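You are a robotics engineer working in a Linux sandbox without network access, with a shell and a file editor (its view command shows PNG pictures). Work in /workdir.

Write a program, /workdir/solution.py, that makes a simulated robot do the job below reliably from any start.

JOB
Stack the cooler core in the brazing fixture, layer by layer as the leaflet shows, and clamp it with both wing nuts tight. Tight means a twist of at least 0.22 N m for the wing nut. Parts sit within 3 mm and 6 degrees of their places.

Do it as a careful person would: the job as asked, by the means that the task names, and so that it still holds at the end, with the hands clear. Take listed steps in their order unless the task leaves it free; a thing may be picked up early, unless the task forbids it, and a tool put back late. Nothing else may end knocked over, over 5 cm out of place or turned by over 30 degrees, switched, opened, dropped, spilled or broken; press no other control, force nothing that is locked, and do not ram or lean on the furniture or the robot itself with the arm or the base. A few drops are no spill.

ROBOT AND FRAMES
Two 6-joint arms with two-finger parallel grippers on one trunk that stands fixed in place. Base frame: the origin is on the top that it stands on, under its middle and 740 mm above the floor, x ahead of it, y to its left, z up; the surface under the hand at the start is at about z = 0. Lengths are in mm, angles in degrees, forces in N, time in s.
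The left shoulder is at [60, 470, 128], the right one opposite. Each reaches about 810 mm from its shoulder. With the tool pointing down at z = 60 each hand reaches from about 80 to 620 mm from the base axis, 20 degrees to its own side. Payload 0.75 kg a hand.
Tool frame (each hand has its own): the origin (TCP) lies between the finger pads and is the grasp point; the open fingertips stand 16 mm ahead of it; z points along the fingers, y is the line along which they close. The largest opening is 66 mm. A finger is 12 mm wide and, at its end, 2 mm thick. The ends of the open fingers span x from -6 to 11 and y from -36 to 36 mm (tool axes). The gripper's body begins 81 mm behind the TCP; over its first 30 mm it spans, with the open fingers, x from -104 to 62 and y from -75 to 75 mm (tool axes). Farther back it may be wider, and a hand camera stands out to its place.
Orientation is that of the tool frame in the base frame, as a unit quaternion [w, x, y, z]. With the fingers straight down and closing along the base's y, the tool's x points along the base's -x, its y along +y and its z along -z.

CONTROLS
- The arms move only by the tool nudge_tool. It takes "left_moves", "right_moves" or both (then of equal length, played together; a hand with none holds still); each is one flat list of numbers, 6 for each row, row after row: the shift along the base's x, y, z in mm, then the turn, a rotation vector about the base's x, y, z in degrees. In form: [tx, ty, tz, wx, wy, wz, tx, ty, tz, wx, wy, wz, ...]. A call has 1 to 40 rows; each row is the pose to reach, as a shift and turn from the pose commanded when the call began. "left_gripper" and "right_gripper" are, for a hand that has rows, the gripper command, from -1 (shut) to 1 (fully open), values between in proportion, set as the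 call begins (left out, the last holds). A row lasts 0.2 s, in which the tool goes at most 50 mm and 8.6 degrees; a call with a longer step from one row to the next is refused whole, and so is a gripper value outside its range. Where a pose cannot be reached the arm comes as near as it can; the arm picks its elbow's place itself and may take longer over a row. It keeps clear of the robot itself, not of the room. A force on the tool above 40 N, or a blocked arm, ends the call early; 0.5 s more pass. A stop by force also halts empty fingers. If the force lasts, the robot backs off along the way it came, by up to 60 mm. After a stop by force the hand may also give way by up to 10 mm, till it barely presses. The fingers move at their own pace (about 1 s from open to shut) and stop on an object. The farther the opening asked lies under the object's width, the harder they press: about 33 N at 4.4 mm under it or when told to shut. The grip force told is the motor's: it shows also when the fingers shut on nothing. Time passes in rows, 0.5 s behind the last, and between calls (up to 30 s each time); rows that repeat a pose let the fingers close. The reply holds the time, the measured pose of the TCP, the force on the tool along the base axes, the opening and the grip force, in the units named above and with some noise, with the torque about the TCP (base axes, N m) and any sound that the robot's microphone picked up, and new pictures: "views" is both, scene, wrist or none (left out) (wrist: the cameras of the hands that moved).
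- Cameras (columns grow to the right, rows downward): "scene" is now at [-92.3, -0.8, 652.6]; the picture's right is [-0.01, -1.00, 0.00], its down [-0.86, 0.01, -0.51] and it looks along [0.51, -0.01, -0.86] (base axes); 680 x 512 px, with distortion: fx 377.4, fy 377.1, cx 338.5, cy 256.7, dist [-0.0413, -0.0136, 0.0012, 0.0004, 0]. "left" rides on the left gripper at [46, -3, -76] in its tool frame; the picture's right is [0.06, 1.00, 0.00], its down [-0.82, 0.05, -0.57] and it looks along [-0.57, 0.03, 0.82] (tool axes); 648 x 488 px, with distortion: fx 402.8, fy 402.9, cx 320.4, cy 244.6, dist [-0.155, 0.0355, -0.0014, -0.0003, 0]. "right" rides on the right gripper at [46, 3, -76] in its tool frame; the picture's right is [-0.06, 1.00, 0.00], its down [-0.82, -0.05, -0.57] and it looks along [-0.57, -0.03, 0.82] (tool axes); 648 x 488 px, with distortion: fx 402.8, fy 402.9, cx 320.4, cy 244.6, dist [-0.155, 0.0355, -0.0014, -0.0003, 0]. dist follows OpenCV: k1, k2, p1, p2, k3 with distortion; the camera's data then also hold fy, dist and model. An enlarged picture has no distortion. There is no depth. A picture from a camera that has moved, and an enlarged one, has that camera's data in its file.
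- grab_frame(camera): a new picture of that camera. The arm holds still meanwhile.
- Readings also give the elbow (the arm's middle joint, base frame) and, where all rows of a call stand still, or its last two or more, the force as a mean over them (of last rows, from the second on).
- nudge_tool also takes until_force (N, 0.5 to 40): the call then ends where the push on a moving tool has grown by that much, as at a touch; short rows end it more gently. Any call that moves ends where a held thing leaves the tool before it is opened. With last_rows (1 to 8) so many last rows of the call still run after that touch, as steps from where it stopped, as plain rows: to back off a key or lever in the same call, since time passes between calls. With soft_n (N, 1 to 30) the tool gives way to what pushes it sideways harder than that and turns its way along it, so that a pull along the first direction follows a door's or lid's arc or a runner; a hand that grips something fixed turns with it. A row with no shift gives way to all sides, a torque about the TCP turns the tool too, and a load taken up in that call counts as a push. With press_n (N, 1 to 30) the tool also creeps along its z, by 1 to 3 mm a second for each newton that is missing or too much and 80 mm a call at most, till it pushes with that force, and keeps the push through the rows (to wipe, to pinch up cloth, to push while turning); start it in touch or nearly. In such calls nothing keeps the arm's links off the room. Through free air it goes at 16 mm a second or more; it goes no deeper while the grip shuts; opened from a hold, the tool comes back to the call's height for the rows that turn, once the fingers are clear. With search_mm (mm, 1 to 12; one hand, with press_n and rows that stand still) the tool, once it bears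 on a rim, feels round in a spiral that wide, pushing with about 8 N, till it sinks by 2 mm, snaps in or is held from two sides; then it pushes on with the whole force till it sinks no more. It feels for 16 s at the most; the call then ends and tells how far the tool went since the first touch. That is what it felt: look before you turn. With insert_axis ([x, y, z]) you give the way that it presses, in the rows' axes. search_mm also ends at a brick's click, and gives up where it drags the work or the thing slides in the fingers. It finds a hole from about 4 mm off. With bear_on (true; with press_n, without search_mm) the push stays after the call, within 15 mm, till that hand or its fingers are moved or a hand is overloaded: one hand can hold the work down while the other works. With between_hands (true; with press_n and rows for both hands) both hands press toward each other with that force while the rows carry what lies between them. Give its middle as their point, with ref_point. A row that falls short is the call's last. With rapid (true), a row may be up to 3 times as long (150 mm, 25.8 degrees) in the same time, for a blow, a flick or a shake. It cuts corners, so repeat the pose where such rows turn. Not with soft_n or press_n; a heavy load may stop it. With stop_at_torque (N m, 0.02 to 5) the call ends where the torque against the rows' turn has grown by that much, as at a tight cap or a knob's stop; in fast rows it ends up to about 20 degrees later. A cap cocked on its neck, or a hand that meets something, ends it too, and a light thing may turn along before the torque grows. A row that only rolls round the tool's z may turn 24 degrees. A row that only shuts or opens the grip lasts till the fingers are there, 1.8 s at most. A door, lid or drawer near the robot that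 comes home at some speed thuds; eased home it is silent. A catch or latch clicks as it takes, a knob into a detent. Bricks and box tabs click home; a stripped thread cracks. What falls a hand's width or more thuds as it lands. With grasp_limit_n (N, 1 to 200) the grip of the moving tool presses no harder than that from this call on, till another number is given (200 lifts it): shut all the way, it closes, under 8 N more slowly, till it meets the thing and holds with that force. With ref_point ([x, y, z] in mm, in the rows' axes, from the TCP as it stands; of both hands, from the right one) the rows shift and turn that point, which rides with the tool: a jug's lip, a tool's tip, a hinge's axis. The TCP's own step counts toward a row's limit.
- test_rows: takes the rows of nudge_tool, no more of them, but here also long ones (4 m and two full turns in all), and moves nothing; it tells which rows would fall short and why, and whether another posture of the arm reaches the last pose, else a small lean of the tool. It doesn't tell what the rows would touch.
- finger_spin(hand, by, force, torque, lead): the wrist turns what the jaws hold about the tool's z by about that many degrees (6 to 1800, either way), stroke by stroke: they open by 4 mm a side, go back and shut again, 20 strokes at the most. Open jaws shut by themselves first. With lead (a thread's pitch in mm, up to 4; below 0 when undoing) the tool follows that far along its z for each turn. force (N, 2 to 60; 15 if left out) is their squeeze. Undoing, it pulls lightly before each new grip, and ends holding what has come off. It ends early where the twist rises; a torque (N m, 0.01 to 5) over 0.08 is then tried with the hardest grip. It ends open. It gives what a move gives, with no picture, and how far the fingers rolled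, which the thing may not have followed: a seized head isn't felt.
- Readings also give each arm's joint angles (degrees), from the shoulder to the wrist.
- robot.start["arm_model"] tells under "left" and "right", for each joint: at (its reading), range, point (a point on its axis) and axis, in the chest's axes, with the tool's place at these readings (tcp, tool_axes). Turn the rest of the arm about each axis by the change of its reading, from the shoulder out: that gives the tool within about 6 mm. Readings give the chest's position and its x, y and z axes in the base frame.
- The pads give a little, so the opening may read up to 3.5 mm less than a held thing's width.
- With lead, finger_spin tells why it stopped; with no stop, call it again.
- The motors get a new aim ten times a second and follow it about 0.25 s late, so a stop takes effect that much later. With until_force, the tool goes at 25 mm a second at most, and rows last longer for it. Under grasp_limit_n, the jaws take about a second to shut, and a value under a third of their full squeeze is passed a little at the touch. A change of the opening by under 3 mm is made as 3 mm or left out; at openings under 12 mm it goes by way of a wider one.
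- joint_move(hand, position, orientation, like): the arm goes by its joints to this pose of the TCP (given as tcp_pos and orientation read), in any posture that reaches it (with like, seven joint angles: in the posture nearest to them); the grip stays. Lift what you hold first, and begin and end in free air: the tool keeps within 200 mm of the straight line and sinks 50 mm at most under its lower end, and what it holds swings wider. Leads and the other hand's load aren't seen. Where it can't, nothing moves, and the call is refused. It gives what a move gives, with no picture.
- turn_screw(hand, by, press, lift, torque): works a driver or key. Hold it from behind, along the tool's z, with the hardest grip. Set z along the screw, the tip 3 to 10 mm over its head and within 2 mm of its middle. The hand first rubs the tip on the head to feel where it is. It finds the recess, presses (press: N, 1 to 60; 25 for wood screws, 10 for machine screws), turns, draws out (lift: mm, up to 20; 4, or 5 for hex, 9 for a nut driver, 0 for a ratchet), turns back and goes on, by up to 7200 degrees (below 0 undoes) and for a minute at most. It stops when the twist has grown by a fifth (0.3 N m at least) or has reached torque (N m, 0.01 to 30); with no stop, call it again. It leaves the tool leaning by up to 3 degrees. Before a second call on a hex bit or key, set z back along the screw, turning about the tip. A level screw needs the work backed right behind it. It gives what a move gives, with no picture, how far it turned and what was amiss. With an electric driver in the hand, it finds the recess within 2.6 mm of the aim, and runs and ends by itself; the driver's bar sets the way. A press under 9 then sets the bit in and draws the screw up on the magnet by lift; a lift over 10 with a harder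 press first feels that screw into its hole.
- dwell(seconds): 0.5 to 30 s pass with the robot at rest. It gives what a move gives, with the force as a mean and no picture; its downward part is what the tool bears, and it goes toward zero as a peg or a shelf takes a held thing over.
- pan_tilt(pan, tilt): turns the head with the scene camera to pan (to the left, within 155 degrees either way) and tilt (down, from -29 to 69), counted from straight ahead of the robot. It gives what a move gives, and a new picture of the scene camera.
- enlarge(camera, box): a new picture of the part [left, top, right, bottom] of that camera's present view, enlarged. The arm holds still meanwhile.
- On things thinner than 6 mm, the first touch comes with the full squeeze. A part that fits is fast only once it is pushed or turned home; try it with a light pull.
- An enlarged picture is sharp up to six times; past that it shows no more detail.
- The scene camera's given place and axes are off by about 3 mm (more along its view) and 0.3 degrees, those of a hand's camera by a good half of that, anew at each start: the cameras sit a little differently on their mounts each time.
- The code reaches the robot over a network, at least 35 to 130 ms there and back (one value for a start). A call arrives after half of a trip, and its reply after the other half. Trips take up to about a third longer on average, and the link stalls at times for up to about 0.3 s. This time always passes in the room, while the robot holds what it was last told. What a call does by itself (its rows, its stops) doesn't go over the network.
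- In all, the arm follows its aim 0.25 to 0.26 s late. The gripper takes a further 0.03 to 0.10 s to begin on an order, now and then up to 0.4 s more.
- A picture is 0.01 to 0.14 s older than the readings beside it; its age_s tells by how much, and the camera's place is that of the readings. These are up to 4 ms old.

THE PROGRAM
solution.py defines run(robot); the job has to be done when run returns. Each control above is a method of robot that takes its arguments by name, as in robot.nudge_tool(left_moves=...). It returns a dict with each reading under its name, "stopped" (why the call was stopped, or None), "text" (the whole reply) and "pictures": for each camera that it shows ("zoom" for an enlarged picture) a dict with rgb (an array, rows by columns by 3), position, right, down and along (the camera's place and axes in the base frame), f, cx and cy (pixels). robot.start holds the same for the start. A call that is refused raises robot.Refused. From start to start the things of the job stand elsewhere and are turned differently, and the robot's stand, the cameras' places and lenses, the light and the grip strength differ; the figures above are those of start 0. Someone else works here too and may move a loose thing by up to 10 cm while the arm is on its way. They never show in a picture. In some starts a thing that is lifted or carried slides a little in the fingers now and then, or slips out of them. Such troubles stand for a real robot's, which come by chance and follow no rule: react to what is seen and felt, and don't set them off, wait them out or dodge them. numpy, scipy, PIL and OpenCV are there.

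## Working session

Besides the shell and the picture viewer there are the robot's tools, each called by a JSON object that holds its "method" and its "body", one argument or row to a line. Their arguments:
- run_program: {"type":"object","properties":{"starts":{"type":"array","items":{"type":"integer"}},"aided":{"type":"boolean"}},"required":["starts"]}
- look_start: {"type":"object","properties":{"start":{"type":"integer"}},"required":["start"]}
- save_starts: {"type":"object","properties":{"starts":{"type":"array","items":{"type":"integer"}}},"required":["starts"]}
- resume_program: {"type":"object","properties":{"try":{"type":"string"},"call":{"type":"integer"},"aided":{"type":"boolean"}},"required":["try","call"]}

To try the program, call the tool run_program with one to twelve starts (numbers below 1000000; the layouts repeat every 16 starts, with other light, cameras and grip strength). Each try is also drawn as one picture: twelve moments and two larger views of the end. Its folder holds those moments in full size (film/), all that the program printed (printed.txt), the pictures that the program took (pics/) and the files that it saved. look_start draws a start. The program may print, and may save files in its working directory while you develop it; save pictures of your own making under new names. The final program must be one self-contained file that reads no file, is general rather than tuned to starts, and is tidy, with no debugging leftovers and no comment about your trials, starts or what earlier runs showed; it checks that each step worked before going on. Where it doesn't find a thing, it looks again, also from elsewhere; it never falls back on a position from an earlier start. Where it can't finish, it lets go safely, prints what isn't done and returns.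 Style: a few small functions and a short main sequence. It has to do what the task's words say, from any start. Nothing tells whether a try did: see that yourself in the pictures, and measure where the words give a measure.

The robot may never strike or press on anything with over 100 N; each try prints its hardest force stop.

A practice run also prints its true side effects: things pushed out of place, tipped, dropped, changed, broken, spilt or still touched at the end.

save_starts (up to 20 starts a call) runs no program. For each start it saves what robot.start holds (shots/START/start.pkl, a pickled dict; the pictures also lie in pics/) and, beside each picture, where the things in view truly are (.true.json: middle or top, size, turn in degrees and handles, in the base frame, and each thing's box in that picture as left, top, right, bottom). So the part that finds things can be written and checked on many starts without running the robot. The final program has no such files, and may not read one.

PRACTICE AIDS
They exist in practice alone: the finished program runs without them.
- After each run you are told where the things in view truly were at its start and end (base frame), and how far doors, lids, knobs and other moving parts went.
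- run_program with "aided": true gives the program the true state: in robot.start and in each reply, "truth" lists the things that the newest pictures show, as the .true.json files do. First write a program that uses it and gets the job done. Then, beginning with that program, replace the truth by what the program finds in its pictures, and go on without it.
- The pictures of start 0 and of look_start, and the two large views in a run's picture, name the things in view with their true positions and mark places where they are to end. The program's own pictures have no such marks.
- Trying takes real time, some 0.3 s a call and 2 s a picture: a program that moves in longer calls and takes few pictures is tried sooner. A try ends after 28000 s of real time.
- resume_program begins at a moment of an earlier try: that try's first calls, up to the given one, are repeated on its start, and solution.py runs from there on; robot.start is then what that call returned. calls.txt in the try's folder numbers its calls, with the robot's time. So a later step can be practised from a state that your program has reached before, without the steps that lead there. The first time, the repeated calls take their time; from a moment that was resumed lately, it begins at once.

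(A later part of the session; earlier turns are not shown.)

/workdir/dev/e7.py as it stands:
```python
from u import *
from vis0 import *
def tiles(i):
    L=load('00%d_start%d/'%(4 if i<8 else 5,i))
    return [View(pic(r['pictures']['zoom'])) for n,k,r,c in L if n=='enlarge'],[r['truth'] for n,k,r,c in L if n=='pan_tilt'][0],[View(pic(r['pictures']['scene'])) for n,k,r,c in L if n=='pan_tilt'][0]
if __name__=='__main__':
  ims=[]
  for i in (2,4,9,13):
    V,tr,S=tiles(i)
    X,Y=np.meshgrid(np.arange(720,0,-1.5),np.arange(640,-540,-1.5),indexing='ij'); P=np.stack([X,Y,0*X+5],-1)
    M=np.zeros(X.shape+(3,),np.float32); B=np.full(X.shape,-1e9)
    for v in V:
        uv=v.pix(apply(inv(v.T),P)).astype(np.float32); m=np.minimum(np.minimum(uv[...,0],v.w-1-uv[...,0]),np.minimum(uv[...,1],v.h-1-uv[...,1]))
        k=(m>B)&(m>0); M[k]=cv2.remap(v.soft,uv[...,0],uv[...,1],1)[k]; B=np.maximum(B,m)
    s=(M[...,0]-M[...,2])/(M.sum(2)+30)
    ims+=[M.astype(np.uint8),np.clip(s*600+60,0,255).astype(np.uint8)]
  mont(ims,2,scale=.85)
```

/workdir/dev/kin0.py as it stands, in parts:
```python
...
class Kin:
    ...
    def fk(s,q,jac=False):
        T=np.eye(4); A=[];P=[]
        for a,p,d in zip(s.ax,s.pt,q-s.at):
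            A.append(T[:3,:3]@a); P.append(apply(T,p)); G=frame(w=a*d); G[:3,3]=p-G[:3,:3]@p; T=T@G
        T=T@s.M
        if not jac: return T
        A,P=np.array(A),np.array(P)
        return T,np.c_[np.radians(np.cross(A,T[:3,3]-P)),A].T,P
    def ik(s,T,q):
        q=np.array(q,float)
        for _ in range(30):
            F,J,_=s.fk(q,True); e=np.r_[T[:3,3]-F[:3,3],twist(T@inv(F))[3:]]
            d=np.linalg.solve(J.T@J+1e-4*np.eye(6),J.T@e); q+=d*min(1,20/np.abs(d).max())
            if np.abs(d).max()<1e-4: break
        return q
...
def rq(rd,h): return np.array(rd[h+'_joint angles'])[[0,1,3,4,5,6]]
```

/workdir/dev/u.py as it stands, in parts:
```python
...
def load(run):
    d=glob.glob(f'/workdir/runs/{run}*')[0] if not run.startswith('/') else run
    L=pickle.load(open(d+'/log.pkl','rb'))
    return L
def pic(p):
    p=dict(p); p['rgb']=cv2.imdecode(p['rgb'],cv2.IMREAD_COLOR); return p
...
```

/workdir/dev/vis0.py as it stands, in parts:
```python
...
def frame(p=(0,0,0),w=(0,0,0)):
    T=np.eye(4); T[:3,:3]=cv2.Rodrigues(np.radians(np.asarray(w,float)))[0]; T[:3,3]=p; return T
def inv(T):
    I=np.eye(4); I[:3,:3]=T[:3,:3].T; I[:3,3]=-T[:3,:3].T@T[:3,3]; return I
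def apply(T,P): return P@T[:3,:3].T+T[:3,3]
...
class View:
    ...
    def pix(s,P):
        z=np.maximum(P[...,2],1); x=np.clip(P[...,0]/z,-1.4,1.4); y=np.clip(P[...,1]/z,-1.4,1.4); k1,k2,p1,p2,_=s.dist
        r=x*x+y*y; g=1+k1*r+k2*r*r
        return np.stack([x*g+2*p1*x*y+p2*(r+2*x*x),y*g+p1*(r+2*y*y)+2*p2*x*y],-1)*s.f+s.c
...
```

View /workdir/v.png

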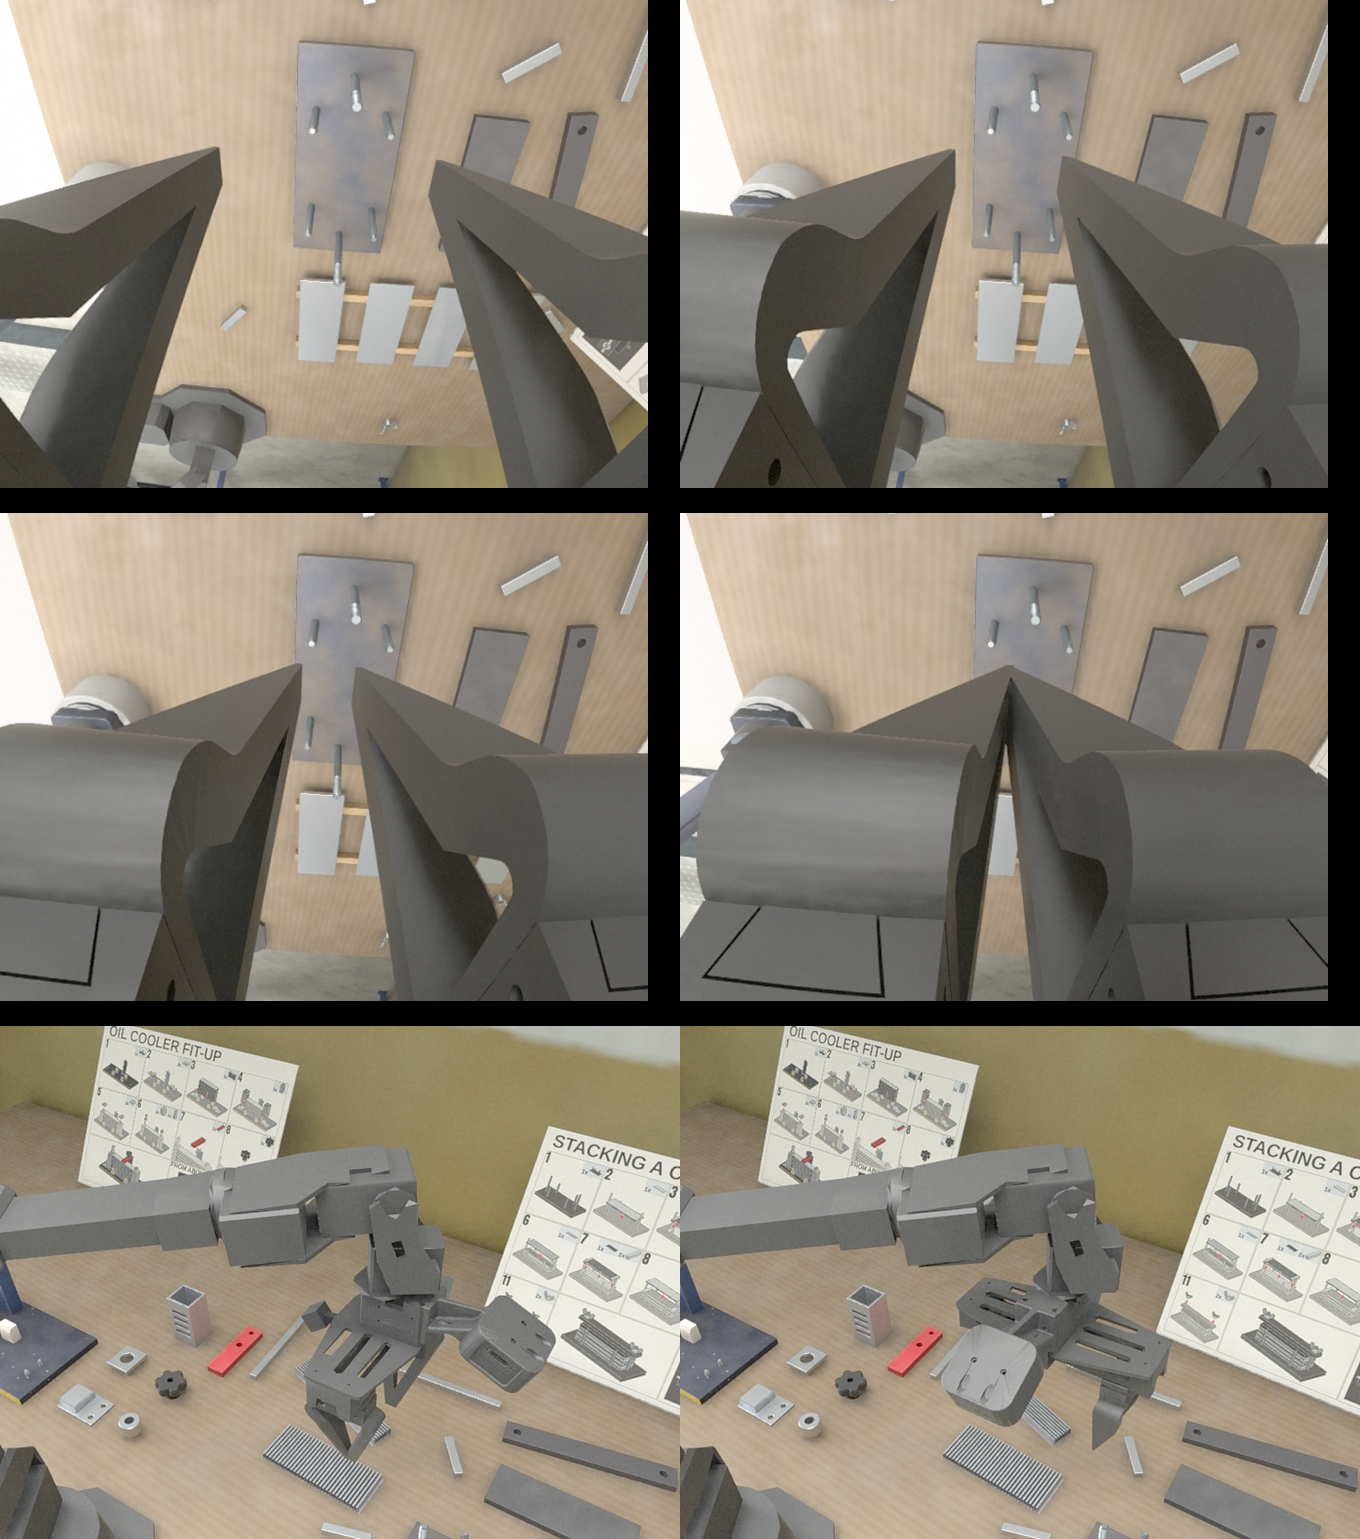

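```bash
cd /workdir/dev; sed -i "s|d=glob.glob(f'/workdir/runs/{run}\*')\[0\]|d=sorted(glob.glob(f'/workdir/runs/{run}*'))[0]|" u.py; sed -i "s|'00%d_start%d/'|'00%d_start%d'|" e7.py; python3 e7.py && echo ok
```

```text
ok
```

View /workdir/v.png

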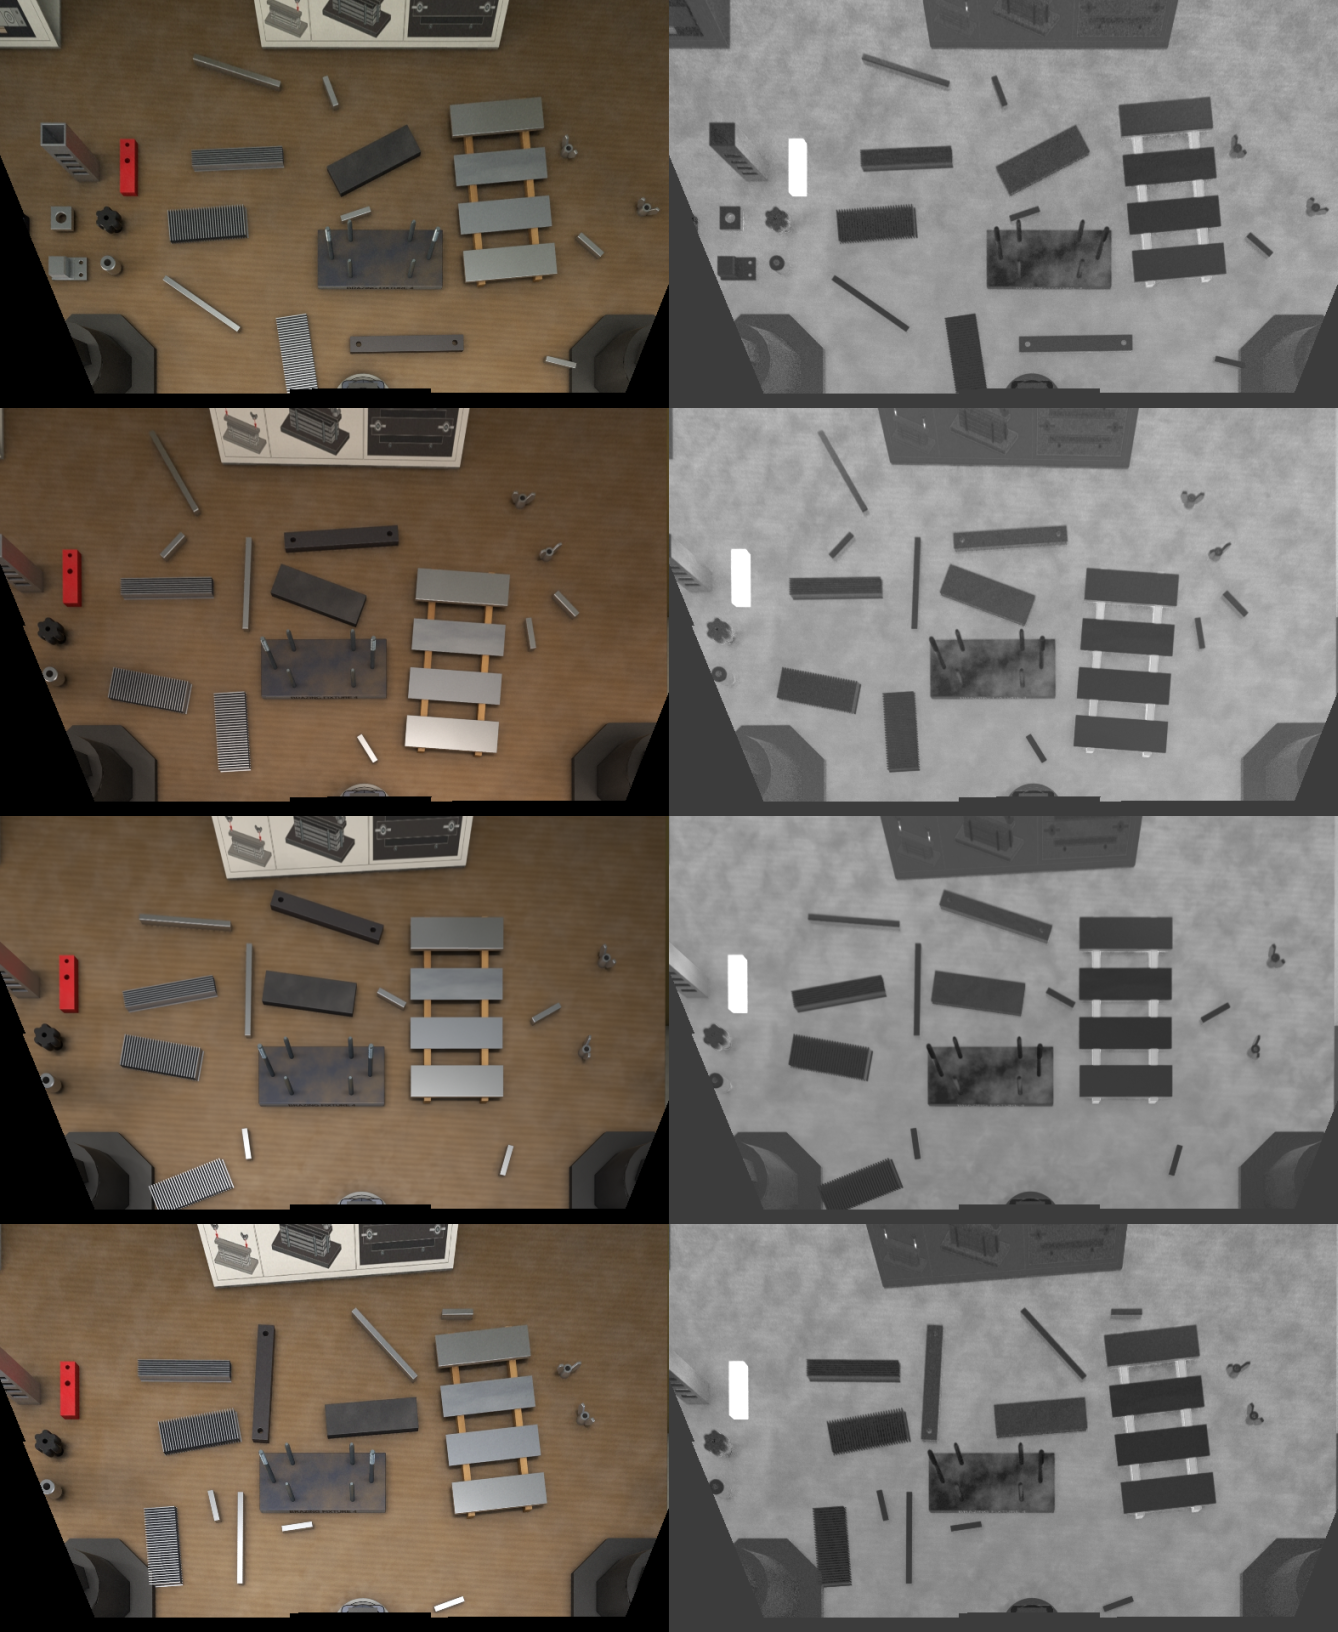

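```bash
cd /workdir/dev; cat > e8.py <<'E'
from u import *
from kin0 import *
from scipy.optimize import least_squares
L=load('007'); st=L[0][2]
CAL={'left':([-1.22,-0.05,0.24,3.89,-1.35,-0.6],[-0.75,-1.46,-0.95,-0.1,-0.07,0],[-3.11,3.37,0.99]),'right':([0.62,-0.08,0.47,-1.76,-0.65,1.11],[-0.61,-0.31,-1.31,-0.02,-0.17,0],[0.2,0.99,1.84])}
K={h:Kin(st['arm_model'][h],np.array(st['chest position'])) for h in CAL}
X={h:inv(K[h].M)@View(pic(st['pictures'][h])).T for h in CAL}
print(X['left'],X['right'])
def mount(h): m=CAL[h][1]; return frame(m[:3],m[3:])@X[h]
def truecam(h,v,q0):
    q=K[h].ik(v.T@inv(X[h]),q0); return frame(CAL[h][2])@K[h].fk(q+CAL[h][0])@mount(h)
G=[]
for i,(n,k,r,c) in enumerate(L):
    if 'left_tcp_pos' in r: rd=r
    if n in('grab_frame','enlarge') and k['camera']!='scene':
        h=k['camera']; v=View(pic(list(r['pictures'].values())[0])); G.append((v,truecam(h,v,rq(rd,h))))
v=G[0][0]
def tri(obs,side):
    f=lambda p:np.concatenate([v.pix(apply(inv(mount('left')),p+[0,side*g/2,0]))-uv for g,uv in obs.items()])
    s=least_squares(f,[0,0,0]); return s.x,np.abs(s.fun).max().round(1)
if __name__=='__main__':
  print('A',tri({66:(192,146),53.1:(219,148),26.1:(275,150),12.9:(301,151)},-1))
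  print('B',tri({66:(197,183),53.1:(222,184),26.1:(275,186),12.9:(301,187)},-1))
  print('A+',tri({66:(462,162),53.1:(436,160),26.1:(382,156),12.9:(356,154)},1))
  print('B+',tri({66:(453,195),53.1:(429,194),26.1:(378,191),12.9:(352,190)},1))
  print('hole apex',tri({66:(166,203),53.1:(194,206),26.1:(258,211),12.9:(288,214)},-1))
  print('D',tri({53.1:(60,236),26.1:(175,238),12.9:(233,242)},-1))
  print('E',tri({26.1:(132,225),12.9:(208,228),0:(290,231)},-1))
  print('hole end',tri({53.1:(62,315),26.1:(148,328),12.9:(221,335)},-1))
  def rect(k,F,z,ext,s=7):
    v,C=G[k]; x,y=np.meshgrid(np.arange(-ext[0],ext[0],1/s),np.arange(-ext[1],ext[1],1/s)); uv=v.pix(apply(inv(C)@F,np.stack([x,y,0*x+z],-1))).astype(np.float32)
    return cv2.remap(v.rgb,uv[...,0],uv[...,1],cv2.INTER_CUBIC)
  def ribs(p,s,o):
    g=np.gradient(cv2.GaussianBlur(p[None].astype(np.float32),(0,0),1)[0]); 
    return np.array([i/s-o for i in range(1,len(g)-1) if g[i]>8 and g[i]>=g[i-1] and g[i]>g[i+1]]),np.array([i/s-o for i in range(1,len(g)-1) if g[i]<-8 and g[i]<=g[i-1] and g[i]<g[i+1]])
  Fw=frame((321,310,0),(0,0,-93)); Fn=frame((423,344,0),(0,0,-109))
  a=rect(7,Fw,10,(90,35)); b=rect(8,Fw,10,(90,35)); c=rect(9,Fn,10,(90,25)); d=rect(10,Fn,10,(90,25))
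  for im in (a,b): print(*ribs(im[330:350,:,2].mean(0),7,90),sep='\n')
  for im in (c,d): print(*ribs(im[:,930:950,2].mean(1),7,25),sep='\n')
  Fu=frame((387,-440,0),(0,0,47))
  cv2.imwrite('../v.png',np.vstack([a,b,c[:,:],np.hstack([rect(14,Fu,10,(22.5,12.5),14),rect(20,Fu@frame(w=(90,0,0))@frame((0,10,0)),0,(22.5,12.5),14)])])[:,:,::-1])
E
python3 e8.py
```

```text
[[  0.06  -0.82  -0.57  46.93]
 [  1.     0.05   0.03  -2.57]
 [  0.    -0.58   0.82 -75.76]
 [  0.     0.     0.     1.  ]] [[ -0.06  -0.82  -0.57  46.01]
 [  1.    -0.05  -0.03   3.07]
 [  0.    -0.58   0.82 -75.59]
 [  0.     0.     0.     1.  ]]
A (array([ 8.97,  0.09, 14.98]), np.float64(0.7))
B (array([-0.72,  0.28, 14.81]), np.float64(0.4))
A+ (array([ 9.11,  0.19, 14.6 ]), np.float64(0.5))
B+ (array([-0.57,  0.39, 14.93]), np.float64(0.6))
hole apex (array([ 2.48, -1.82, -2.78]), np.float64(2.8))
D (array([ 20.91,  -5.6 , -41.02]), np.float64(2.2))
E (array([ 28.32,  -5.58, -49.57]), np.float64(1.6))
hole end (array([  9.81,  -8.33, -43.91]), np.float64(11.9))
[-67.14 -62.71 -58.14 -53.43 -48.86 -44.29 -39.71 -35.14 -30.57 -26.   -21.29 -16.86 -12.29  -7.86  -3.14   1.43   6.    10.57  15.    19.71  24.14  28.71  33.43  37.86  42.43  47.    51.57  56.14
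  60.29  64.43  65.29  68.71]
[-65.29 -60.71 -56.29 -51.57 -47.14 -42.57 -38.14 -33.29 -29.   -24.14 -19.71 -15.14 -10.57  -6.    -1.43   3.     7.71  12.14  16.86  21.29  25.86  30.43  35.    39.57  44.    48.57  53.14  57.71
  62.29  66.86  70.43  84.71]
[-40.   -35.43 -30.86 -26.29 -21.71 -17.14 -12.43  -8.    -3.43   1.14   5.71  10.29  14.86  19.43  24.    28.57  33.    37.71  42.29  46.71]
[-42.86 -38.43 -33.86 -29.29 -24.57 -20.14 -15.57 -11.    -6.43  -1.86   2.86   7.29   9.29  12.    13.43  16.29  17.71  21.    25.86  30.14  34.71  39.29  43.86  48.43]
[-16.   -12.14 -10.57  -8.43  -6.71  -4.71  -3.     1.     4.71   8.57  12.43]
[-13.14  -9.29  -7.43  -5.43  -3.71  -1.71   2.29   3.43   6.     7.    10.14  13.86]
[-19.29 -14.71 -10.86  -7.    -3.14   0.71   4.57   8.43  12.29]
[-17.71 -13.29  -9.43  -5.57  -1.71   2.14   6.     9.86  13.71]
```

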